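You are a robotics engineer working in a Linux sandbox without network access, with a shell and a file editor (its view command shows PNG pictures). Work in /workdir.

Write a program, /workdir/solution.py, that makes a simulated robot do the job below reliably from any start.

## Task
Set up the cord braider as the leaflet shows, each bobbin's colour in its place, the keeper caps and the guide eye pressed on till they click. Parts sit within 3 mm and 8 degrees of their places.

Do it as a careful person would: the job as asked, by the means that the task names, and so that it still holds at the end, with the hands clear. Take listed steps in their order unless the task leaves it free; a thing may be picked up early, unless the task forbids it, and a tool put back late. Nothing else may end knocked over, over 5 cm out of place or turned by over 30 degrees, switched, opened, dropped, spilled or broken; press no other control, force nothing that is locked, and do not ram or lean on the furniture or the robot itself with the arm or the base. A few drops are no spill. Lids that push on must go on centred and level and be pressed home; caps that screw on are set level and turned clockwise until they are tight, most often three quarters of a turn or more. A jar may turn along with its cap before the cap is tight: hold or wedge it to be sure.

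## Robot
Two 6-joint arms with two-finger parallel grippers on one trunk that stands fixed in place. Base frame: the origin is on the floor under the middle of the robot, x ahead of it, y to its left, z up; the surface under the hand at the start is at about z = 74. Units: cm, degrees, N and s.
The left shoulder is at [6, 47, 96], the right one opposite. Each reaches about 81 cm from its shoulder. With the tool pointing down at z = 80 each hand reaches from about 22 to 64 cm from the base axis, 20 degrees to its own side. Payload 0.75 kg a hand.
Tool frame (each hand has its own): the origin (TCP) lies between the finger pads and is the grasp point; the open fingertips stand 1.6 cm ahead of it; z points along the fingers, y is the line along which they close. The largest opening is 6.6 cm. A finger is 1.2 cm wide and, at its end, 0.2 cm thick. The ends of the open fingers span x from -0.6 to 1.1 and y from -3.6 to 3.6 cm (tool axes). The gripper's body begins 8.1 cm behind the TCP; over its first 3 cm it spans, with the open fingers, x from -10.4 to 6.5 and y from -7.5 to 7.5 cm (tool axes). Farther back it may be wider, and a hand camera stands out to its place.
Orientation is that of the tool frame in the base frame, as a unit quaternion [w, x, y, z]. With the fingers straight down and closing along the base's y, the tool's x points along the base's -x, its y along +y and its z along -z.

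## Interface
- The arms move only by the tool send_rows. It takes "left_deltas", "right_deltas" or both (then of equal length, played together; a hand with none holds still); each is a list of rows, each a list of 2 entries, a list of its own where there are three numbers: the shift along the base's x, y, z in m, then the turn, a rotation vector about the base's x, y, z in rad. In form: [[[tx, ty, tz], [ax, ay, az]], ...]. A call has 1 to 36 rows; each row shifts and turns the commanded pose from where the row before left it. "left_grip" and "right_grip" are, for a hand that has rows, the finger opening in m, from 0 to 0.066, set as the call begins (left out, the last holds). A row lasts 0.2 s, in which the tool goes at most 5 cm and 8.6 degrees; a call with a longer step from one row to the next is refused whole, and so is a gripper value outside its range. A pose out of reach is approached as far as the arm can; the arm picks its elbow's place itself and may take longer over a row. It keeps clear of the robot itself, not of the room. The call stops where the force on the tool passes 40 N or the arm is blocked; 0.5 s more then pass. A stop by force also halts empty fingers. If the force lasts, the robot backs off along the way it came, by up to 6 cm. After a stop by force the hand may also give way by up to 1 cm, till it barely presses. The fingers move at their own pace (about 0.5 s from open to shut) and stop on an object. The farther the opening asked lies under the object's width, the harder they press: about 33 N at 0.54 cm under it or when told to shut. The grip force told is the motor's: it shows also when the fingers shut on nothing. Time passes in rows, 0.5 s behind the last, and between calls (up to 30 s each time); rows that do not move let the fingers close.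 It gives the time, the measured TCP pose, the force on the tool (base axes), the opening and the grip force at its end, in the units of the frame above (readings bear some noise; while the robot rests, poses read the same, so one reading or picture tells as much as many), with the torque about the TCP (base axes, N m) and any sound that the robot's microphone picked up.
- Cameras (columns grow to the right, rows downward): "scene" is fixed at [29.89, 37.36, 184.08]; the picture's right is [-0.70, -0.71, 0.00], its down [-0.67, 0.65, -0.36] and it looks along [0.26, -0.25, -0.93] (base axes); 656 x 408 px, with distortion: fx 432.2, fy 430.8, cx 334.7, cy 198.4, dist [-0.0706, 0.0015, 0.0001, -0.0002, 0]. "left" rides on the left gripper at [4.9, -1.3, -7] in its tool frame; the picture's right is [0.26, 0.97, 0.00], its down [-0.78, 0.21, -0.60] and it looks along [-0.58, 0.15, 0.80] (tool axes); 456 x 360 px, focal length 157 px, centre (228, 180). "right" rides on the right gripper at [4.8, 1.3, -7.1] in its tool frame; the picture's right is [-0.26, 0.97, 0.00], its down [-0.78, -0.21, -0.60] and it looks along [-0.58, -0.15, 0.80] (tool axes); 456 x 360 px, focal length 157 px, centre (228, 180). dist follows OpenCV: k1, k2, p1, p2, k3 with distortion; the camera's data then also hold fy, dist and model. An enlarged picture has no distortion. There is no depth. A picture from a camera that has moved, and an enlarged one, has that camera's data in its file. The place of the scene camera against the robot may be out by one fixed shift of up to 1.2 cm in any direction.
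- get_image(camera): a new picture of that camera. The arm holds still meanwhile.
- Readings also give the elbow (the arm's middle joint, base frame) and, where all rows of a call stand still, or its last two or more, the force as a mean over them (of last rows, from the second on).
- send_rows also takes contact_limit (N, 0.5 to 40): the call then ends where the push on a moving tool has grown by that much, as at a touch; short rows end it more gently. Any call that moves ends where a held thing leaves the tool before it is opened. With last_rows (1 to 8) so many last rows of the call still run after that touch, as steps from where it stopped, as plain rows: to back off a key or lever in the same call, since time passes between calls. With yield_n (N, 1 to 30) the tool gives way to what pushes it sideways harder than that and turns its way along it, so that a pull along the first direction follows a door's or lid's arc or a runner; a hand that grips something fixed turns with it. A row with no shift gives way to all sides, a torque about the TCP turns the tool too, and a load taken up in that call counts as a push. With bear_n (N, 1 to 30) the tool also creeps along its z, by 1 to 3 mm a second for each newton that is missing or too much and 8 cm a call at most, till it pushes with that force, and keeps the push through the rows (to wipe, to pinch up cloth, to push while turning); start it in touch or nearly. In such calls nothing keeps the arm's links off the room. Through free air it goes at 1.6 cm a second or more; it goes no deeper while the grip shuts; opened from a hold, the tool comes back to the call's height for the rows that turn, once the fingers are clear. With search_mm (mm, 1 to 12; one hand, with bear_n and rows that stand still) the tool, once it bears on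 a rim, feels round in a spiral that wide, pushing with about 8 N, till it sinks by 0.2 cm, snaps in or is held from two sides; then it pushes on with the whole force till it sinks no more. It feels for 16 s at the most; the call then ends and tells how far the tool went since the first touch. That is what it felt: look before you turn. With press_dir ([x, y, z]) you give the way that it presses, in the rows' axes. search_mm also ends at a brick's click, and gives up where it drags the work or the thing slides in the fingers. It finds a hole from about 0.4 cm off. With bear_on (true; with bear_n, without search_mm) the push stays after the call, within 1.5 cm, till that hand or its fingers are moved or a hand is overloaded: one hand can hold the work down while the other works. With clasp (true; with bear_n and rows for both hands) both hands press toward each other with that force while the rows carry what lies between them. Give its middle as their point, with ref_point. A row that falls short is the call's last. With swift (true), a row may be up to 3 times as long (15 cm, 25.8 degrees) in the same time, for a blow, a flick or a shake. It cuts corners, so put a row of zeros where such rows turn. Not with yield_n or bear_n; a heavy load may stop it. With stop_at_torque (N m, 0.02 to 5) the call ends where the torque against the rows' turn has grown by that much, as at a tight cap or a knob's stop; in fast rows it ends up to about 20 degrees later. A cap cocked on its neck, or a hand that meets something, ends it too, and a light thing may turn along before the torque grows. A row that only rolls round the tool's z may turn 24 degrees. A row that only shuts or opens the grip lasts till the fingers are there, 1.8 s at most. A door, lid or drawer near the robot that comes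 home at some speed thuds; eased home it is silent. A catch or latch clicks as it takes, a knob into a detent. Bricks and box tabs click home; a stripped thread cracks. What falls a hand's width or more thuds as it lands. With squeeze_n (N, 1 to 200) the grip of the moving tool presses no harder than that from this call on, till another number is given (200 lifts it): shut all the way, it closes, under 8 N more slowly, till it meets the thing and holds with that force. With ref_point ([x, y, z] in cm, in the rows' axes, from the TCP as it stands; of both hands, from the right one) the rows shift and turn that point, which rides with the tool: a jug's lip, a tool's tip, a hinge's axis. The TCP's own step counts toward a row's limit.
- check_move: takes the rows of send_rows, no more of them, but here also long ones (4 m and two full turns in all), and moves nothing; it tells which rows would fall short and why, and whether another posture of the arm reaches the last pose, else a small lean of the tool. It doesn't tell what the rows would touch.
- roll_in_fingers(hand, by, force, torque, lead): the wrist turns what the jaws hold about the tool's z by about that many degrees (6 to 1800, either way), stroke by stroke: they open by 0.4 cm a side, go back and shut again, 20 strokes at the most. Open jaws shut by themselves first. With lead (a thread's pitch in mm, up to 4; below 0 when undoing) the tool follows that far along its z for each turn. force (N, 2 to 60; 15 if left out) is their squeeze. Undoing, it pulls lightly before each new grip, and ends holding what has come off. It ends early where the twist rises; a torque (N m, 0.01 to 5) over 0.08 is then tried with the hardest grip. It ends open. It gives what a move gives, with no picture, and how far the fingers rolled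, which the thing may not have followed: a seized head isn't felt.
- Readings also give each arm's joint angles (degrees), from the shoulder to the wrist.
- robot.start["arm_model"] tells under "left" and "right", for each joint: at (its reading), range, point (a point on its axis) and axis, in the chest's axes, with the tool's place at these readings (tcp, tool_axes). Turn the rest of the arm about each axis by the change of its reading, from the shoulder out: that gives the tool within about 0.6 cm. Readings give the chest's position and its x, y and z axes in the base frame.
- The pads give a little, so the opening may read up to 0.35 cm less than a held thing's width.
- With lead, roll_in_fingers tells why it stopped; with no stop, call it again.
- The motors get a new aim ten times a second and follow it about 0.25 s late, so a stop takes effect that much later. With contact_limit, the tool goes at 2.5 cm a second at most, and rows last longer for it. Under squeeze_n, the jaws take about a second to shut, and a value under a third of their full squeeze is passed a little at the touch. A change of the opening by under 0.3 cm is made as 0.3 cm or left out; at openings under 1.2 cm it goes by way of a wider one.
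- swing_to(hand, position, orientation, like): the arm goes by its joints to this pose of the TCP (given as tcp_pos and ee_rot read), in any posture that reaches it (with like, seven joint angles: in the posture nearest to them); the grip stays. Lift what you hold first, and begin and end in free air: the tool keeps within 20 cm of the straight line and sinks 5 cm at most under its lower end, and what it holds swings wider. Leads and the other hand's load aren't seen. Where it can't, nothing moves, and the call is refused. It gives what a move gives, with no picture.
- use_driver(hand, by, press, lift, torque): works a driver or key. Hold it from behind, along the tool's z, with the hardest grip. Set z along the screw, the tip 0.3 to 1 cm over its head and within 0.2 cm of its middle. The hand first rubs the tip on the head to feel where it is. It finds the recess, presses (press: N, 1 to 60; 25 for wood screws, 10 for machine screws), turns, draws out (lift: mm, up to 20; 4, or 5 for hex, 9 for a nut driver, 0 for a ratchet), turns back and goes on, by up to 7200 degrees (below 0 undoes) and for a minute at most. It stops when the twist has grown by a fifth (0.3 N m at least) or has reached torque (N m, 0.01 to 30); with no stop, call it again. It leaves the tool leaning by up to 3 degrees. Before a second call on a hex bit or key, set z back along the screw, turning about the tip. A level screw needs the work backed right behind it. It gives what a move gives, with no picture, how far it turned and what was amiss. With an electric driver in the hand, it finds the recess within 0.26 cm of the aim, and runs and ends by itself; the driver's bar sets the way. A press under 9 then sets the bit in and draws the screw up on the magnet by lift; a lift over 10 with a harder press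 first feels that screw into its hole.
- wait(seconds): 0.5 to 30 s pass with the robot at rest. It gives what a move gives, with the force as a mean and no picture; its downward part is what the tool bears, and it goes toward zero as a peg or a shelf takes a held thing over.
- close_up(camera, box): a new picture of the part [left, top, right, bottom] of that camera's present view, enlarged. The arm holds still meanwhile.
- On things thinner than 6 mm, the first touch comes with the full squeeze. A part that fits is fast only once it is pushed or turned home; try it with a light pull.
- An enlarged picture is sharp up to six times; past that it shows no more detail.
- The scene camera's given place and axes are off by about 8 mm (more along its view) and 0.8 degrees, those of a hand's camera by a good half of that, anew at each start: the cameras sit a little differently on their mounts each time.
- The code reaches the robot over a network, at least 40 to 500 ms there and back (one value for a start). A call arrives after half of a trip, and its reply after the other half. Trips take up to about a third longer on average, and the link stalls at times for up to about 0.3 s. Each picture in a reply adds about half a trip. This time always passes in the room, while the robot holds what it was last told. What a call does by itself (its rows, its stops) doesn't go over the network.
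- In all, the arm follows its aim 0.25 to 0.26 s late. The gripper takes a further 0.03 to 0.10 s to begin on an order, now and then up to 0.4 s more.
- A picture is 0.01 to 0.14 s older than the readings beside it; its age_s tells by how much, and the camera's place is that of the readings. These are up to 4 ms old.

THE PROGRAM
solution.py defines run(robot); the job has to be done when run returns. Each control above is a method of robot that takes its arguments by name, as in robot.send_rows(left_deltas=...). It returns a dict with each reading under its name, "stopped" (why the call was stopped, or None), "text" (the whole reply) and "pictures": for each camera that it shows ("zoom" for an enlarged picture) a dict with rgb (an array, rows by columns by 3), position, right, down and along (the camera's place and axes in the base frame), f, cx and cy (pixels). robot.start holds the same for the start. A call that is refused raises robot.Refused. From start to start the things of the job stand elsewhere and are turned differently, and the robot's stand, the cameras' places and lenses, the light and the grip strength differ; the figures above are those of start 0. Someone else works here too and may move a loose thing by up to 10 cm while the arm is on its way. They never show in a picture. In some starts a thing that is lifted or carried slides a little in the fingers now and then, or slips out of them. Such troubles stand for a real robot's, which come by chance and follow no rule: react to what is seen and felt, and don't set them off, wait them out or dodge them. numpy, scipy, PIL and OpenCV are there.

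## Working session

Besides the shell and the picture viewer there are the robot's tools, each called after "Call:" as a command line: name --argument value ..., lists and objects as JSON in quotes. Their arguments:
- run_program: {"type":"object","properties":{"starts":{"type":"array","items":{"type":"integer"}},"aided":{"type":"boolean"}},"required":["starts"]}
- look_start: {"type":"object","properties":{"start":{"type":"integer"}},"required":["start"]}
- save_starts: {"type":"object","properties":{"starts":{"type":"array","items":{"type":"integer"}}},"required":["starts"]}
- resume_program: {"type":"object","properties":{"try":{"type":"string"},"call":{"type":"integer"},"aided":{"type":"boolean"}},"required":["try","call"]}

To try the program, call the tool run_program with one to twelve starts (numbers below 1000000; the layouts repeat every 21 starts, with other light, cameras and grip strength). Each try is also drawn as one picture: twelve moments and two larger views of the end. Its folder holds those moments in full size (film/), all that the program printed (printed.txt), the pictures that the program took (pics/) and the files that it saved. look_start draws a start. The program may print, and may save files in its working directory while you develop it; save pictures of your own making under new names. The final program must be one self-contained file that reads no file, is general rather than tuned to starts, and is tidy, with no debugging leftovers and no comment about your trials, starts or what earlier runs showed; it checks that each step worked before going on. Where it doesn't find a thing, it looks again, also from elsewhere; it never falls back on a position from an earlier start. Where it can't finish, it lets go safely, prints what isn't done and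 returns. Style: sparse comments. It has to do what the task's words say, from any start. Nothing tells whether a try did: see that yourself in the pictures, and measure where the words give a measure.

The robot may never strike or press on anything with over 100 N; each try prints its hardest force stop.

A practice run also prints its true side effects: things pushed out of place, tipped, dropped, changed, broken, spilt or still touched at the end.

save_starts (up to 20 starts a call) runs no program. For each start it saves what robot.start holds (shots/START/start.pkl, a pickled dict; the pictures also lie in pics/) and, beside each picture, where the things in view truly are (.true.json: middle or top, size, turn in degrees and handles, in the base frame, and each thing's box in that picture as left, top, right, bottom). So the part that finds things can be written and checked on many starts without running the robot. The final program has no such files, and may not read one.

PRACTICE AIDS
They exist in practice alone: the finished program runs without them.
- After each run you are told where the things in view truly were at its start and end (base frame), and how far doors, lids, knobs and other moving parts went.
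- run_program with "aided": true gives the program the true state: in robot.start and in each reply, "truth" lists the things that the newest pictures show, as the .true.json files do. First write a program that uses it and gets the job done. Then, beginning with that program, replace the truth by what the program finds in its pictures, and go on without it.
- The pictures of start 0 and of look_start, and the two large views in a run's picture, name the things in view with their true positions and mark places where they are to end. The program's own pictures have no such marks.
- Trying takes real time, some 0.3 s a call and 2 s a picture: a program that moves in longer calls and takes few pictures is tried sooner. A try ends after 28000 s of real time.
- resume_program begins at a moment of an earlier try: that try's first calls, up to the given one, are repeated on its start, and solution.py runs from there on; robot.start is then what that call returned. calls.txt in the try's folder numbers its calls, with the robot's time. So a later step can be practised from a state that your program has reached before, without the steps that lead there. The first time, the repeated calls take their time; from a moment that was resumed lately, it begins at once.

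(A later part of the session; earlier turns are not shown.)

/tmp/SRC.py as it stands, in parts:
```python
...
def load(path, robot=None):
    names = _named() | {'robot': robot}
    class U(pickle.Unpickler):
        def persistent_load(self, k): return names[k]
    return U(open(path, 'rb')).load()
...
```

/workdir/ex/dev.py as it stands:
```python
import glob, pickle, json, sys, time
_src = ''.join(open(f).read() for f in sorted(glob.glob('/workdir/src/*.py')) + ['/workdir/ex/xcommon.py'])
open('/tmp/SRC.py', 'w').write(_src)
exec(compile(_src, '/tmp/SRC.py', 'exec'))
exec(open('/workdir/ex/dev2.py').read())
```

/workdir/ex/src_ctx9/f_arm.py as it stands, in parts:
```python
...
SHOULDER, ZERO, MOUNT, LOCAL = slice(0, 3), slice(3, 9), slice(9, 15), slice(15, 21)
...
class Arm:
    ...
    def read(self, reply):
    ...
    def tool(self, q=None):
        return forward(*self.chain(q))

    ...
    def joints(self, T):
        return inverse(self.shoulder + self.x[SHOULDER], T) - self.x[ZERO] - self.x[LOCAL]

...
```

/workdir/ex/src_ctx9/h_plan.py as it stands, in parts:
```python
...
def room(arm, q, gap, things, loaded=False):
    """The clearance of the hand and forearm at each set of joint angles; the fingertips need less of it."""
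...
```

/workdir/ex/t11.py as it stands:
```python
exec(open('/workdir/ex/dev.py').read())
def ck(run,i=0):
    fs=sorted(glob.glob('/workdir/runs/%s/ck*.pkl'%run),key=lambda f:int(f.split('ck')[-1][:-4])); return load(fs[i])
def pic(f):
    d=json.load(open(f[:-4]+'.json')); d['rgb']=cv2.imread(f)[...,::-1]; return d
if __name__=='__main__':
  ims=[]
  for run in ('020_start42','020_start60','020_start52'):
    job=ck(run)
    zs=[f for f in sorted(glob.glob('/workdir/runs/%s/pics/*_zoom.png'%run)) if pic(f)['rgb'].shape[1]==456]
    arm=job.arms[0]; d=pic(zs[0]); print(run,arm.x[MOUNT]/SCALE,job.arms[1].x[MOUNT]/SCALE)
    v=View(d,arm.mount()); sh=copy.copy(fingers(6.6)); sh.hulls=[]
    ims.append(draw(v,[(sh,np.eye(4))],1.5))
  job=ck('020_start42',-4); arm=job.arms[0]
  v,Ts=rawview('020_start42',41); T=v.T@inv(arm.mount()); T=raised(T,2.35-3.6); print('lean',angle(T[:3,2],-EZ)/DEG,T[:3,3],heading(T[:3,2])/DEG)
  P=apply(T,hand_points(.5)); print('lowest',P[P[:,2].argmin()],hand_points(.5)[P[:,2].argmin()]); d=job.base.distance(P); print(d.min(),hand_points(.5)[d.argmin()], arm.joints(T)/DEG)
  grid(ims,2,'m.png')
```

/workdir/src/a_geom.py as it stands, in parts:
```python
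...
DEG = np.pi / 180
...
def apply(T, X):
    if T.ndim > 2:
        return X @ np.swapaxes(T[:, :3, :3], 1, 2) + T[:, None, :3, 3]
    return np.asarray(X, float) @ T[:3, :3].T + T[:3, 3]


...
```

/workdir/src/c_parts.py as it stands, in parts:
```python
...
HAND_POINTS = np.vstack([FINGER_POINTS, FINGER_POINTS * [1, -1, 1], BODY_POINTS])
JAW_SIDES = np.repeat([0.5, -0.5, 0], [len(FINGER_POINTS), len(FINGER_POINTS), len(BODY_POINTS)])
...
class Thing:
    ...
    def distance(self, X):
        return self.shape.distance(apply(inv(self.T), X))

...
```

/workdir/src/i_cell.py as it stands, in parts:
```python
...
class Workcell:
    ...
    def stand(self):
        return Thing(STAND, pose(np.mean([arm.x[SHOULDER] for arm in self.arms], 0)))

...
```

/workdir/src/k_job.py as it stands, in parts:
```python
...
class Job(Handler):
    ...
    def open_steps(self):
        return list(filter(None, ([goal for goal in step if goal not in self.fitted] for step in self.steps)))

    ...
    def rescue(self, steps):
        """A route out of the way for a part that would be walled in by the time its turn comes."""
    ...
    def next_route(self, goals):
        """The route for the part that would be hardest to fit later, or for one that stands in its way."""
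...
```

```bash
cd /workdir && cat ex/dev2.py | head -40; cat > ex/u1.py <<'E'
__name__='x'; exec(open('/workdir/ex/t11.py').read())
def note(*a): pass
for f in ('ck96','ck119','ck154','ck204'):
    job=load('/workdir/runs/038_start234/%s.pkl'%f)
    cost,thing,moves=job.rescue(job.open_steps()) or job.next_route(job.open_steps()[0])
    arm,k,g,place=moves[0]; T=thing.T@thing.kind.turns[k]@thing.kind.grasps[g]; q=arm.joints(T[None])
    print(f,cost,thing.kind.name,'q',q[0]/DEG,'open',thing.kind.opening[g],'az',np.degrees(np.arctan2(T[1,2],T[0,2])),'sag',(arm.command-arm.aim)/DEG, 'zero',(arm.x[ZERO])/DEG)
    for t in job.things+[job.stand()]:
        r=room(arm,q,thing.kind.opening[g],[t])[0]
        Tt=arm.tool(q); hand=apply(Tt,HAND_POINTS)+np.outer([thing.kind.opening[g]],JAW_SIDES)[...,None]*Tt[:,None,:3,1]
        d=t.distance(hand[0])
        if d.min()<2.5: print('   ',t.kind.name if t.kind else 'fixed',t.T[:3,3],'%.2f'%d.min(),HAND_POINTS[d.argmin()],hand[0][d.argmin()])
E
python ex/u1.py
```

```text
def draw(view, items, scale=1.5):
    im = cv2.resize(np.clip(view.rgb[..., ::-1], 0, 255).astype(np.uint8), None, fx=scale, fy=scale, interpolation=cv2.INTER_CUBIC)
    cols = [(0, 255, 0), (0, 0, 255), (255, 255, 0), (255, 0, 255), (0, 255, 255)]
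    for k, (shape, T) in enumerate(items):
        for u in view.outline(shape, T)[1]:
            p = np.round((u + 0.5) * scale - 0.5).astype(int)
            im[p[1]:p[1] + 1 + (scale > 1.6), p[0]:p[0] + 1 + (scale > 1.6)] = cols[k % 5]
    return im
def grid(ims, cols, name):
    h = max(i.shape[0] for i in ims); w = max(i.shape[1] for i in ims)
    M = np.zeros(((len(ims) + cols - 1) // cols * h, cols * w, 3), np.uint8)
    for k, i in enumerate(ims): M[k // cols * h:k // cols * h + i.shape[0], k % cols * w:k % cols * w + i.shape[1]] = i
    cv2.imwrite('/workdir/pics/' + name, M)
def surveys(pat='*'):
    for d in sorted(glob.glob('/workdir/runs/%s/survey.png' % pat)):
        d = d[:-11]
        if d[-11:-8] in ('009', '011', '012', '013', '014'): continue
        B, T, f, truth = pickle.load(open(d + '/frame.pkl', 'rb')); rgb = cv2.imread(d + '/survey.png')[..., ::-1]
        yield d.split('/')[-1], View(dict(rgb=rgb, f=f, cx=rgb.shape[1] / 2, cy=rgb.shape[0] / 2), T), B, truth
def rawview(run, i):
    jpg, f, c, T, Ts = pickle.load(open('/workdir/runs/%s/raw.pkl' % run, 'rb'))[i]
    return View(dict(rgb=cv2.imdecode(jpg, 1)[..., ::-1], f=f[0], cx=c[0] + .5, cy=c[1] + .5), T), Ts
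def lookview(run, n):
    f, T, B = pickle.load(open('/workdir/runs/%s/rawlook%d.pkl' % (run, n), 'rb')); rgb = cv2.imread('/workdir/runs/%s/rawlook%d.jpg' % (run, n))[..., ::-1]
    return View(dict(rgb=rgb, f=f[0], cx=rgb.shape[1] / 2, cy=rgb.shape[0] / 2), T), B
KINDS = {'bobbin carrier': CARRIER, 'keeper cap': CAP, 'ceramic guide eye': EYE, 'guide arch': ARCH, 'hand crank': CRANK, 'carrier holder': CARRIER_HOLDER} | {c + ' cord bobbin': k for c, k in BOBBINS.items()}
def from_truth(truth):
    out = []
    for t in truth:
        if t['name'] not in KINDS: continue
        k = KINDS[t['name']]; T = pose(t['centre'], rot(t['yaw'] * DEG * EZ) @ rot(t['tilt'] * DEG * EY)) @ pose(-k.shape.bounds().mean(0))
        out.append(part(k, T, {ARCH: 3.4, CRANK: 1.6}.get(k, 0)))
        if k in (ARCH, CRANK): out.append(part(ARCH_HOLDER if k is ARCH else CRANK_HOLDER, T))
    return out
ck96 24.241710910791753 keeper cap q [ -33.39   66.06   43.63   -9.57   40.   -150.04] open 2.8 az -50.27466067516689 sag [-0.   -1.39 -0.73 -0.3  -0.17  0.07] zero [ 2.09  0.07 -0.07 -6.13  0.05 -1.61]
    fixed [49.13  1.9  78.6 ] 0.26 [-2.18  1.85 -4.16] [57.53  9.75 78.28]
    guide arch [58.5  32.85 74.52] 2.24 [ -3.6   -3.6  -17.93] [57.32 20.73 89.14]
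    arch holder [58.5  32.85 74.52] 0.99 [-10.4  -2.3  -9.6] [55.54 20.88 78.46]
    keeper cap [63.15  8.06 74.04] 0.45 [-0.12 -0.    1.6 ] [64.2   8.98 74.55]
    carrier [64.36 16.62 73.97] 0.41 [-1.48 -5.84 -8.1 ] [63.56 16.71 82.  ]
    carrier [53.49  6.33 77.  ] 0.83 [ 1.6   7.3  -9.76] [54.5   7.03 85.03]
ck119 26.946862636735613 keeper cap q [-39.13  66.93  41.34  19.43  40.95 -22.67] open 2.8 az -20.739999935467623 sag [ 0.05 -0.63 -0.39  0.22 -0.08 -0.24] zero [ 2.09  0.07 -0.07 -6.13  0.05 -1.61]
    fixed [49.13  1.9  78.6 ] 0.13 [ 2.2 -3.3 -4.1] [57.43  5.19 78.57]
    keeper cap [63.15  8.06 74.04] 0.45 [0.8 0.  1.6] [63.54  9.41 74.5 ]
    carrier [64.36 16.62 73.97] 1.37 [-2.8  7.3 -8.1] [63.56 15.73 84.59]
    carrier [53.49  6.33 77.  ] 0.45 [  1.6   -4.38 -11.6 ] [54.24  6.74 85.21]
ck154 28.247662007509316 keeper cap q [ -33.61   65.92   44.     -8.81   40.17 -150.99] open 2.8 az -49.75962981522431 sag [ 0.2  -0.9  -0.1  -0.13 -0.19  0.22] zero [ 2.09  0.07 -0.07 -6.13  0.05 -1.61]
    fixed [49.13  1.9  78.6 ] 0.15 [-2.18  1.85 -4.16] [57.41  9.74 78.27]
    guide arch [58.5  32.85 74.52] 2.34 [ -3.6   -3.6  -17.93] [57.16 20.65 89.19]
    arch holder [58.5  32.85 74.52] 1.09 [-10.4  -2.3  -9.6] [55.33 20.85 78.51]
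    carrier [64.36 16.62 73.97] 0.53 [-0.35 -4.2  -8.2 ] [63.8  15.88 82.68]
    carrier [53.49  6.33 77.  ] 0.73 [ 1.6   7.3  -9.76] [54.44  6.95 85.01]
    keeper cap [63.03  8.12 73.98] 0.45 [-0.12  0.    1.6 ] [61.93  7.25 74.49]
ck204 34.24766213994907 keeper cap q [ -33.61   65.92   44.     -8.81   40.17 -150.99] open 2.8 az -49.75962981522431 sag [-0.13 -1.45 -0.74 -0.13 -0.08 -0.13] zero [ 2.09  0.07 -0.07 -6.13  0.05 -1.61]
    fixed [49.13  1.9  78.6 ] 0.15 [-2.18  1.85 -4.16] [57.41  9.74 78.27]
    guide arch [58.5  32.85 74.52] 2.34 [ -3.6   -3.6  -17.93] [57.16 20.65 89.19]
    arch holder [58.5  32.85 74.52] 1.09 [-10.4  -2.3  -9.6] [55.33 20.85 78.51]
    carrier [53.49  6.33 77.  ] 0.73 [ 1.6   7.3  -9.76] [54.44  6.95 85.01]
    keeper cap [63.03  8.12 73.98] 0.45 [-0.12  0.    1.6 ] [61.93  7.25 74.49]
    carrier [65.67 15.66 75.96] 2.03 [-0.9  -1.78 -2.26] [63.69 12.26 77.36]
```

```bash
cd /workdir && ls shots | wc -l && python - <<'E'
import cv2,numpy as np
d='runs/038_start240/'
ims=[cv2.imread(d+'dbg%03d.jpg'%i) for i in (96,97,98,99,100,101)]
ims=[cv2.resize(i,(456,360)) for i in ims]
l=cv2.imread(d+'look3.jpg'); print(l.shape)
import pickle
f,T,B=pickle.load(open(d+'rawlook3.pkl','rb')); C=(np.array([52,-3,76])-T[:3,3])@T[:3,:3]; u=(C[:2]/C[2]*f+np.array(l.shape[1::-1])/2).astype(int)
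for n in ('rawlook0','rawlook3','rawlook10'):
    l=cv2.imread(d+n+'.jpg'); ims.append(cv2.resize(l[u[1]-90:u[1]+90,u[0]-114:u[0]+114],(456,360),interpolation=cv2.INTER_CUBIC))
cv2.imwrite('/tmp/m.png',np.vstack([np.hstack(ims[i:i+3]) for i in (0,3,6)]))
E
```

```text
40
(1344, 2164, 3)
```

View /tmp/m.png

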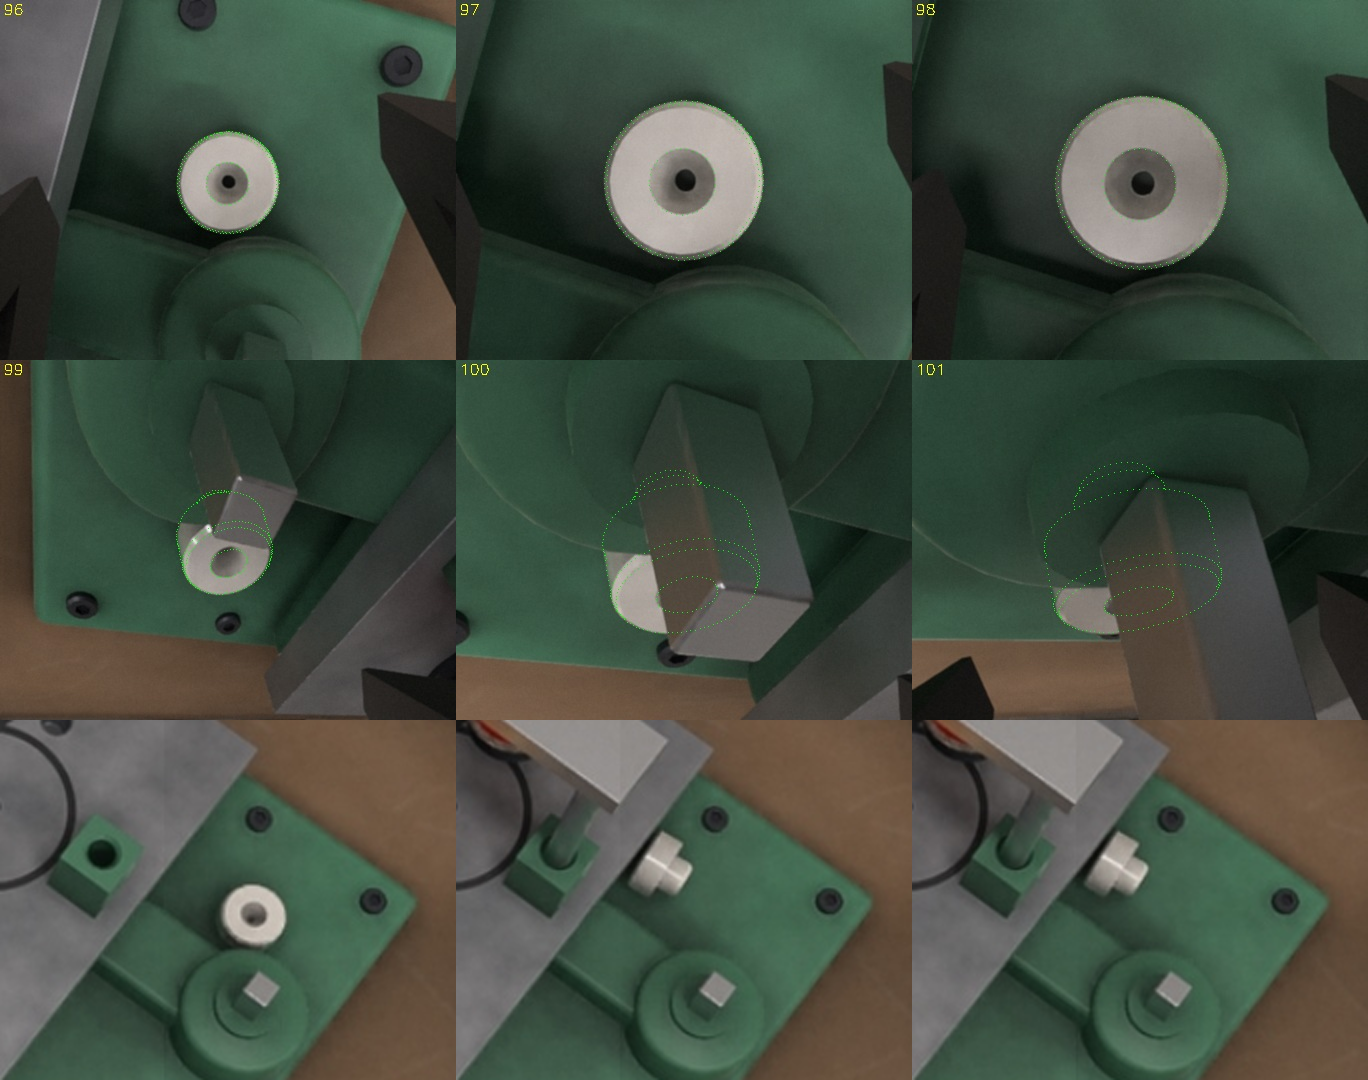

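```bash
cd /workdir && cat > ex/u2.py <<'E'
import glob,re,collections
rows=[]
for f in sorted(glob.glob('runs/02[5-8]*/notes.txt')+glob.glob('runs/03[08]*/notes.txt')):
    cur=None; ckn=0
    for l in open(f):
        if l.startswith('CK'): ckn=int(l.split()[1])
        if l.startswith('cost'): cur=dict(run=f.split('/')[1],ck=ckn,cost=float(l.split()[1]),moves=[],tr=''); rows.append(cur)
        if l.startswith('rake'): cur=dict(run=f.split('/')[1],ck=ckn,cost=-1,moves=[l.strip()],tr=''); rows.append(cur)
        m=re.match(r'(left|right) ([a-z ]+) \[(.*?)\] -> \[(.*?)\] lean (\d+)',l)
        if m and cur: cur['moves'].append('%s %s %s l%s'%(m[1][0],m[2].split()[-1],[round(float(x)) for x in m[3].split()],m[5]))
        if l.startswith('TROUBLE') and cur and not cur['tr']: cur['tr']=l[8:60].strip()
print(len(rows),len({r['run'] for r in rows}))
for lo,hi in ((-2,0),(0,10),(10,15),(15,20),(20,25),(25,30),(30,40),(40,999)):
    R=[r for r in rows if lo<=r['cost']<hi]; print(lo,hi,len(R),sum(bool(r['tr']) for r in R))
for r in rows:
    if r['tr'] and 'moved' not in r['tr'] and 'not where' not in r['tr'] and 'slipped' not in r['tr']: print(r['run'],r['ck'],r['cost'],r['moves'],r['tr'])
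E
python ex/u2.py; grep -v "creep\|press\|^    go" runs/038_start233/notes.txt | cut -c1-180 | awk '/^(left|right) guide arch/{c++} c>=1' | head -64
```

```text
621 40
-2 0 4 1
0 10 340 5
10 15 211 12
15 20 31 4
20 25 15 4
25 30 5 3
30 40 12 4
40 999 3 2
025_start105 616 11.6 ['l arch [65, 48, 75] l35'] the guide arch is not home t 1389.8
025_start108 312 25.4 ['l cap [63, 10, 74] l32'] the keeper cap does not show in the fingers t 910.1
025_start111 554 34.5 ['r eye [58, -6, 76] l45'] the fingers did not close on the guide eye t 1157.1
025_start112 61 8.1 ['l eye [62, 9, 74] l25'] the left hand fell short t 200.8
026_start130 487 11.9 ['r eye [43, -10, 75] l29'] the arch does not show t 1283.9
026_start130 522 8.7 ['l eye [26, -6, 74] l21'] the arch does not show t 1367.8
026_start130 558 9.8 ['l eye [26, -6, 74] l20'] the arch does not show t 1459.2
026_start130 600 10.6 ['l eye [26, -6, 74] l28'] the arch does not show t 1548.9
026_start130 637 11.0 ['l eye [26, -6, 74] l19'] the arch does not show t 1635.5
026_start130 677 11.9 ['l eye [26, -6, 74] l19'] the arch does not show t 1737.2
026_start135 540 18.6 ['r eye [53, -4, 75] l29', 'l eye [26, -6, 74] l4'] the guide eye is not home t 1328.2
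026_start140 497 11.9 ['r eye [44, -14, 75] l30'] the guide eye is not home t 1190.2
026_start140 539 11.1 ['l eye [49, 2, 92] l20'] the guide eye is not home t 1250.7
027_start130 489 13.5 ['r eye [43, -10, 75] l29'] something holds the right hand back t 1350.8
038_start233 619 51.3 ['r arch [62, -2, 79] l53'] something holds the right hand back t 1772.4
038_start234 96 24.2 ['l cap [63, 8, 74] l33'] something holds the left hand back t 276.9
038_start234 154 28.2 ['l cap [63, 8, 74] l32'] something holds the left hand back t 398.3
038_start234 204 34.2 ['l cap [63, 8, 74] l32'] something holds the left hand back t 492.8
038_start234 334 18.9 ['l carrier [69, 25, 74] l24'] no hand can bring the carrier to its place t 780.5
038_start240 579 20.7 ['r eye [52, -4, 75] l36'] the fingers did not close on the guide eye t 1491.5
left guide arch [60.63 26.36 74.57] -> [48.2  -3.79 78.7 ] lean 30 t 1018.7
 sight #70 0.84 242 own 0.94 [ 0.15  0.01  0.01 -0.   -0.02  0.1 ]
 sight #71 0.92 259 own 0.91 [-0.   -0.05 -0.   -0.01 -0.01 -0.08]
 sight #72 0.92 280 own 0.85 [ 0.01 -0.01  0.01 -0.02 -0.02 -0.07]
 at grasp [ 0.   -0.02 -0.04  0.09 -0.1  -0.18]
 gap 2.98 2.95
 held #73 0.69 258 [ 0.2  -0.19 -0.17 -0.03  0.29 -0.04] gap 2.98
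 base 0.89 393 [ 0.05 -0.13  0.03 -0.12 -0.12 -0.06]
 held #74 0.79 254 [ 0.65  0.03 -0.21 -0.06 -0.29 -0.02] gap 2.98
 base 0.89 531 [-0.1   0.01 -0.01  0.16  0.22  0.04]
 legs #75 0.88 396 [ 0.49 -0.52 -0.07  0.24 -1.56  0.37]
   enter [ 0.04 -0.11  3.19] rot 1.2 aim [ 0.04  0.36 -0.89] F [ 3.9  -5.23  1.59] gap 2.96
   enter [ 0.03 -0.06  3.18] rot 1.1 aim [-0.01  0.43 -2.36] F [-3.82  4.16  2.4 ] gap 2.96
   enter [ 0.07 -0.1   3.17] rot 1.2 aim [-0.06  0.5  -2.92] F [-6.47  7.44  5.7 ] gap 2.96
 base 0.90 413 [-0.06 -0.   -0.03  0.    0.1  -0.02]
 held #76 0.70 249 [ 0.17 -0.18 -0.23 -0.01  0.35  0.04] gap 2.94
 base 0.90 532 [-0.09 -0.04 -0.19 -0.07  0.11  0.17]
 legs #77 0.68 399 [ 1.29 -0.25 -0.23 -0.35 -4.6  -1.42]
 base 0.89 407 [ 0.04 -0.01  0.03  0.04 -0.11  0.01]
 held #78 0.87 244 [-0.37  0.03  0.13 -0.38 -0.24 -0.4 ] gap 2.94
 base 0.90 535 [-0.05 -0.03 -0.14 -0.05  0.01  0.09]
 legs #79 0.63 398 [-0.06 -0.17 -0.21 -1.13  0.19  0.33]
   enter [-0.18  0.38  1.98] rot 1.3 aim [-0.25  0.74  0.41] F [  8.48 -10.54  -0.48] gap 2.85
   home [-0.12  0.44 -0.77] rot 1.4 aim [-0.44  0.82  0.65] F [  9.85 -12.37  -1.16] gap 2.78
   relaxed [-0.22  0.42 -0.42] rot 1.4 aim [-0.31  0.81  1.  ] F [ 6.28 -7.82 -3.56] gap 2.77
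 base 0.90 248 [ 0.   -0.09  0.02 -0.04  0.02  0.02]
 sight #80 0.37 265 own 0.21 [ 0.69 -0.41  0.46  0.   -0.    3.96]
TROUBLE the guide arch is not where it was t 1127.4
LOOK 2 missing [] tipped [('guide arch', array([62.42, -1.9 , 78.65]), np.float64(0.19))] t 1141.6
LOOK 3 missing ['guide arch'] tipped [] t 1185.2
LOOK 4 missing ['guide arch'] tipped [] t 1232.7
LOOK 5 missing ['guide arch'] tipped [] t 1278.2
LOOK 6 missing ['guide arch'] tipped [] t 1294.5
LOOK 7 missing ['guide arch'] tipped [] t 1310.3
LOOK 8 missing ['guide arch'] tipped [] t 1355.7
LOOK 9 missing ['guide arch'] tipped [] t 1398.2
LOOK 10 missing ['guide arch'] tipped [] t 1410.5
LOOK 11 missing ['guide arch'] tipped [] t 1456.3
LOOK 12 missing ['guide arch'] tipped [] t 1481.6
LOOK 13 missing ['guide arch'] tipped [] t 1497.6
LOOK 14 missing ['guide arch'] tipped [] t 1511.7
LOOK 15 missing ['guide arch'] tipped [] t 1524.6
CK 563
TROUBLE the guide arch is not to be found t 1531.2
LOOK 16 missing [] tipped [('guide arch', array([62.41, -1.93, 78.7 ]), np.float64(0.19))] t 1534.2
LOOK 17 missing ['guide arch'] tipped [] t 1577.8
LOOK 18 missing ['guide arch'] tipped [] t 1625.3
LOOK 19 missing ['guide arch'] tipped [] t 1669.6
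LOOK 20 missing ['guide arch'] tipped [] t 1683.1
LOOK 21 missing [] tipped [('guide arch', array([62.19, -1.94, 79.09]), np.float64(0.19))] t 1698.9
CK 619
cost 51.3
right guide arch [62.19 -1.94 79.09] -> [48.2  -3.79 78.7 ] lean 53 t 1737.0
 sight #81 0.85 374 own 0.96 [-0.02 -0.3   0.17 -0.82 -0.28  0.07]
TROUBLE something holds the right hand back t 1772.4
CK 632
cost 57.3
right guide arch [62.19 -1.94 79.09] -> [48.2  -3.79 78.7 ] lean 53 t 1788.2
 sight #82 0.84 369 own 0.96 [-0.05 -0.32  0.16 -0.83 -0.28  0.14]
 sight #83 0.88 371 own 1.00 [ 0.04 -0.04  0.07 -0.25 -0.17 -0.18]
 sight #84 0.89 346 own 0.96 [ 0.    0.02 -0.   -0.02  0.07 -0.03]
 at grasp [-0.04  0.05  0.02  0.48  0.13 -0.35]
 gap 2.9 2.95
 held #85 0.86 294 [ 0.03  0.28 -0.04  0.   -0.2   0.07] gap 2.9
```

```bash
cd /workdir && cat > /tmp/d.py <<'E'
import cv2,numpy as np,sys
d='/workdir/runs/'+sys.argv[1]+'/'; cols=int(sys.argv[3]) if len(sys.argv)>3 else 3
ims=[cv2.resize(cv2.imread(d+'dbg%03d.jpg'%int(i)),(532,420)) for i in sys.argv[2].split(',')]
while len(ims)%cols: ims.append(ims[0]*0)
cv2.imwrite('/tmp/m.png',np.vstack([np.hstack(ims[i:i+cols]) for i in range(0,len(ims),cols)]))
E
python /tmp/d.py 038_start233 72,73,74,75,76,77,78,79,80; grep -v "^    go" runs/038_start233/notes.txt | cut -c1-180 | awk '/^ held #74/{c++} c>=1' | head -30
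```

```text
 held #74 0.79 254 [ 0.65  0.03 -0.21 -0.06 -0.29 -0.02] gap 2.98
 base 0.89 531 [-0.1   0.01 -0.01  0.16  0.22  0.04]
 legs #75 0.88 396 [ 0.49 -0.52 -0.07  0.24 -1.56  0.37]
   creep [0.01 0.05 4.3 ] rot 0.4 aim [-0.19 -0.13 -0.8 ] F [ 1.81 -1.01 -1.85] gap 2.96
   creep [-0.07  0.03  4.28] rot 0.3 aim [ 0.01  0.01 -0.94] F [-1.83  2.43 -3.  ] gap 2.96
   creep [-0.06 -0.12  3.2 ] rot 0.3 aim [0.1  0.19 0.04] F [ 5.66 -7.05 -1.02] gap 2.96
   creep [-0.01 -0.02  3.21] rot 0.2 aim [0.13 0.3  0.34] F [  8.77 -10.77  -0.6 ] gap 2.96
   enter [ 0.04 -0.11  3.19] rot 1.2 aim [ 0.04  0.36 -0.89] F [ 3.9  -5.23  1.59] gap 2.96
   enter [ 0.03 -0.06  3.18] rot 1.1 aim [-0.01  0.43 -2.36] F [-3.82  4.16  2.4 ] gap 2.96
   enter [ 0.07 -0.1   3.17] rot 1.2 aim [-0.06  0.5  -2.92] F [-6.47  7.44  5.7 ] gap 2.96
 base 0.90 413 [-0.06 -0.   -0.03  0.    0.1  -0.02]
 held #76 0.70 249 [ 0.17 -0.18 -0.23 -0.01  0.35  0.04] gap 2.94
 base 0.90 532 [-0.09 -0.04 -0.19 -0.07  0.11  0.17]
 legs #77 0.68 399 [ 1.29 -0.25 -0.23 -0.35 -4.6  -1.42]
 base 0.89 407 [ 0.04 -0.01  0.03  0.04 -0.11  0.01]
 held #78 0.87 244 [-0.37  0.03  0.13 -0.38 -0.24 -0.4 ] gap 2.94
 base 0.90 535 [-0.05 -0.03 -0.14 -0.05  0.01  0.09]
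 legs #79 0.63 398 [-0.06 -0.17 -0.21 -1.13  0.19  0.33]
   creep [-0.09  0.02  4.05] rot 0.7 aim [ 0.13  0.05 -0.54] F [-4.38  4.97 -4.3 ] gap 2.94
   creep [ 0.08 -0.08  4.41] rot 0.1 aim [ 0.02  0.18 -0.59] F [-3.36  3.92 -3.25] gap 2.94
   creep [ 0.03 -0.17  2.72] rot 0.5 aim [-0.15  0.47  0.28] F [ 5.91 -7.38 -0.68] gap 2.94
   creep [-0.05 -0.16  2.68] rot 0.5 aim [-0.08  0.67  0.64] F [  8.09 -10.38  -0.12] gap 2.94
   creep [-0.53  0.4   2.64] rot 2.4 aim [-0.07  0.82  0.76] F [ 7.38 -9.4  -1.79] gap 2.88
   enter [-0.18  0.38  1.98] rot 1.3 aim [-0.25  0.74  0.41] F [  8.48 -10.54  -0.48] gap 2.85
   home [-0.12  0.44 -0.77] rot 1.4 aim [-0.44  0.82  0.65] F [  9.85 -12.37  -1.16] gap 2.78
   relaxed [-0.22  0.42 -0.42] rot 1.4 aim [-0.31  0.81  1.  ] F [ 6.28 -7.82 -3.56] gap 2.77
 base 0.90 248 [ 0.   -0.09  0.02 -0.04  0.02  0.02]
 sight #80 0.37 265 own 0.21 [ 0.69 -0.41  0.46  0.   -0.    3.96]
TROUBLE the guide arch is not where it was t 1127.4
LOOK 2 missing [] tipped [('guide arch', array([62.42, -1.9 , 78.65]), np.float64(0.19))] t 1141.6
```

View /tmp/m.png

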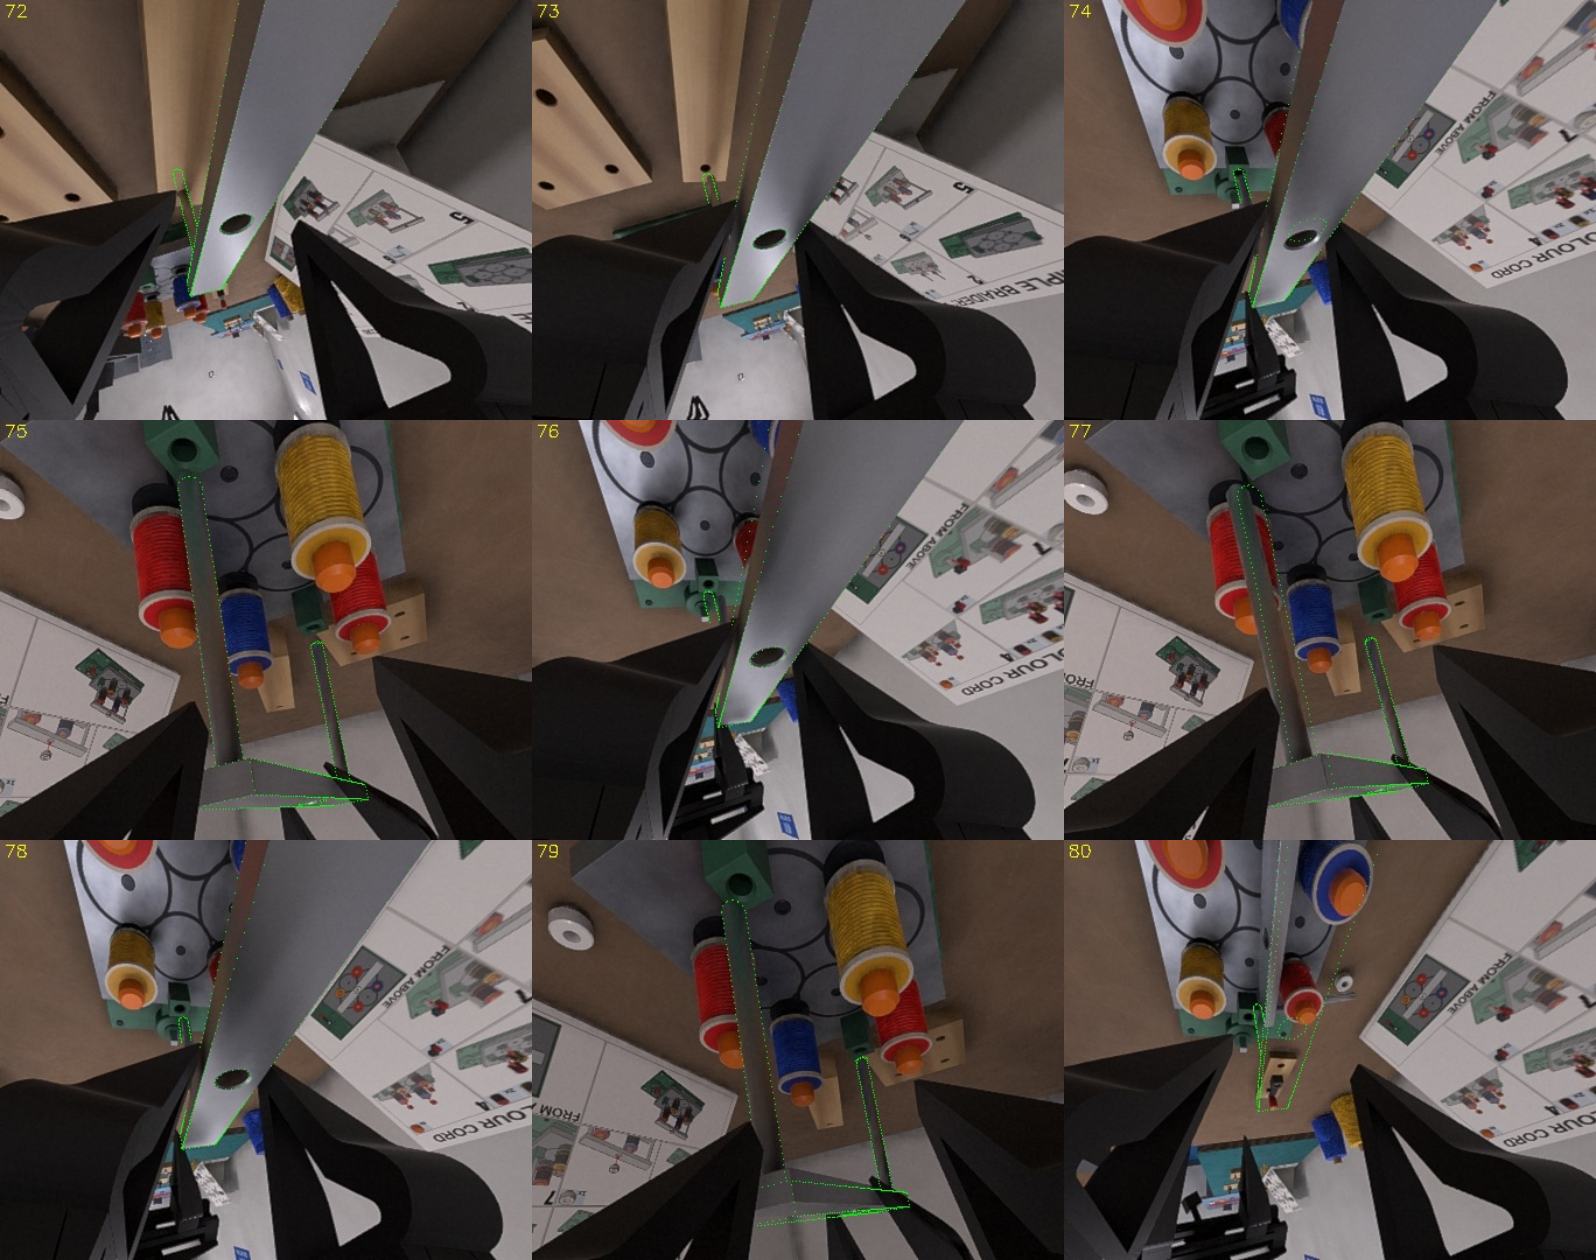

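```bash
cd /workdir && cat > ex/u3.py <<'E'
import glob,re
for f in sorted(glob.glob('runs/02[5-8]*/notes.txt')+glob.glob('runs/03[08]*/notes.txt')):
    on=False; out=[]
    for l in open(f):
        if re.match(r'(left|right) ',l): on='arch' in l
        if l.startswith(('CK','rake')): on=False
        if not on: continue
        v=[float(x) for x in re.findall(r'-?\d+\.\d*',l)]
        if l.startswith(' held'): out.append('h%s:%.2f(%.1f)'%(l.split()[1],v[0],max(abs(x) for x in v[1:4])))
        if l.startswith(' legs'): out.append('L%s:%.2f(%.1f,%.1f)'%(l.split()[1],v[0],max(abs(x) for x in v[1:3]),max(abs(x) for x in v[4:7])))
        if l.startswith('   enter'): out.append('e%.1f'%v[2])
        if l.startswith('   home'): out.append('H%.2f'%v[2])
    print(f.split('/')[1][9:],' '.join(out)[:230])
E
python ex/u3.py
```

```text
105 h#115:0.97(0.2) h#116:0.99(0.0) L#117:0.88(0.2,0.3) e2.0 H-0.04 H-0.13
108 h#85:0.88(0.2) h#86:0.83(0.0) L#87:0.93(0.3,1.1) e2.4 H0.27
111 h#91:0.83(0.3) h#92:0.90(0.6) L#93:0.90(0.1,0.3) e1.7 H0.11
112 h#105:0.98(0.1) h#106:0.92(0.0) L#107:0.87(0.2,0.7) e1.3 H-0.04
115 h#72:1.00(0.3) h#73:0.98(0.0) L#74:0.90(0.2,0.8) e2.7 e2.3 H0.07
117 h#89:0.95(0.1) h#90:0.93(0.0) L#91:0.87(0.1,0.3) e2.2 H0.01
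128 h#72:0.76(0.2) h#73:0.72(0.1) L#74:0.82(0.7,3.0) h#75:0.88(0.1) L#76:0.85(0.2,0.4) e2.7 e2.5 e2.3 H0.19
130 h#78:0.94(0.1) h#79:0.88(0.1) L#80:0.89(0.3,1.2) e1.9 H0.15
132 h#85:0.86(0.5) h#86:0.91(0.0) L#87:0.90(0.2,1.0) e1.1 H-0.09
135 h#93:0.90(0.1) h#94:0.92(0.0) L#95:0.87(0.0,0.1) e2.3 H-0.03
140 h#87:0.80(0.4) h#88:0.94(0.1) L#89:0.83(0.2,0.4) e2.0 H-0.07
153 h#85:0.89(0.3) h#86:0.98(0.1) L#87:0.92(0.1,0.8) e1.9 H0.04
130 h#78:0.90(0.2) h#79:0.86(0.1) L#80:0.89(0.2,0.8) h#81:0.85(0.2) L#82:0.90(0.0,0.4) e1.9 H-0.01
148 h#99:0.80(0.3) h#100:0.90(0.8) L#101:0.90(0.4,0.6) e3.1 h#102:0.93(0.1) L#103:0.90(0.2,0.4) e2.1 H0.31
149 h#75:0.80(0.1) h#76:0.91(0.1) L#77:0.92(0.2,0.8) e1.5 H-0.02
151 h#79:0.93(0.3) h#80:0.83(0.1) L#81:0.83(0.2,0.8) e1.9 H-0.19
156 h#91:0.91(1.4) h#92:0.89(0.1) L#93:0.90(0.1,0.4) e1.9 H-0.06
161 h#84:0.82(0.0) h#85:0.79(0.0) L#86:0.85(0.2,0.5) e2.9 e2.5 e2.3 H0.31
162 h#89:0.96(0.4) h#90:0.93(0.0) L#91:0.89(0.2,1.1) e1.7 H0.36
165 h#72:0.74(0.2) h#73:0.80(0.7) L#74:0.89(0.4,1.2) h#75:0.84(0.2) L#76:0.90(0.1,0.2) e1.8 H-0.12
168 h#118:0.93(0.1) h#119:0.99(0.1) L#120:0.88(0.2,0.6) e2.2 H-0.09
173 h#93:0.94(0.3) h#94:0.92(0.1) L#95:0.89(0.3,1.5) e2.0 H0.07
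174 h#86:0.90(0.3) h#87:0.89(0.0) L#88:0.83(0.2,0.7) e1.7 H-0.03
175 h#103:0.95(0.2) h#104:0.95(0.4) L#105:0.90(0.1,0.5) e2.6 e2.3 H0.10
176 h#72:0.92(0.2) h#73:0.93(0.0) L#74:0.94(0.1,0.2) e2.0 H0.54
178 h#73:1.00(0.2) h#74:0.98(0.0) L#75:0.75(0.1,0.5) e1.6 H0.24
179 h#82:0.95(0.0) h#83:0.89(0.1) L#84:0.88(0.3,1.0) e1.6 H0.12
180 h#83:0.92(0.3) h#84:0.92(0.0) L#85:0.88(0.3,1.3) e2.0 H-0.05
184 h#79:0.92(0.4) h#80:0.85(0.0) L#81:0.91(0.3,0.7) e2.0 H-0.00
185 h#92:0.89(0.6) h#93:0.84(0.0) L#94:0.88(0.2,0.8) e2.3 H0.26
231 h#115:0.89(0.0) h#116:0.99(0.0) L#117:0.88(0.1,0.3) h#118:0.99(0.1) L#119:0.91(0.1,0.4) e2.0 H-0.17
232 h#93:0.64(0.2) h#94:0.85(0.0) L#95:0.89(0.3,0.3) e2.2 H0.13
233 h#73:0.69(0.2) h#74:0.79(0.7) L#75:0.88(0.5,1.6) e3.2 e3.2 e3.2 h#76:0.70(0.2) L#77:0.68(1.3,4.6) h#78:0.87(0.4) L#79:0.63(0.2,1.1) e2.0 H-0.77 h#85:0.86(0.3) h#86:0.88(0.1) L#87:0.83(0.0,0.5) e2.3 H-0.06
234 
235 h#79:0.90(0.3) h#80:0.90(0.1) L#81:0.90(0.1,0.5) e1.9 H0.08
236 h#89:0.95(0.2) h#90:0.93(0.0) L#91:0.89(0.1,0.2) e1.8 H0.42
237 h#85:0.80(0.3) h#86:0.92(0.1) L#87:0.89(0.2,1.0) e1.9 H0.31
238 h#95:0.97(0.3) h#96:0.93(0.0) L#97:0.95(0.2,0.9) h#98:0.95(0.1) L#99:0.84(0.1,0.4) e1.0 H-0.21
239 h#75:0.93(0.1) h#76:0.96(0.0) L#77:0.78(0.1,0.7) e2.1 H0.24
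240 h#92:0.85(0.0) h#93:0.81(0.3) L#94:0.79(0.2,1.2) e2.2 H-0.00
```

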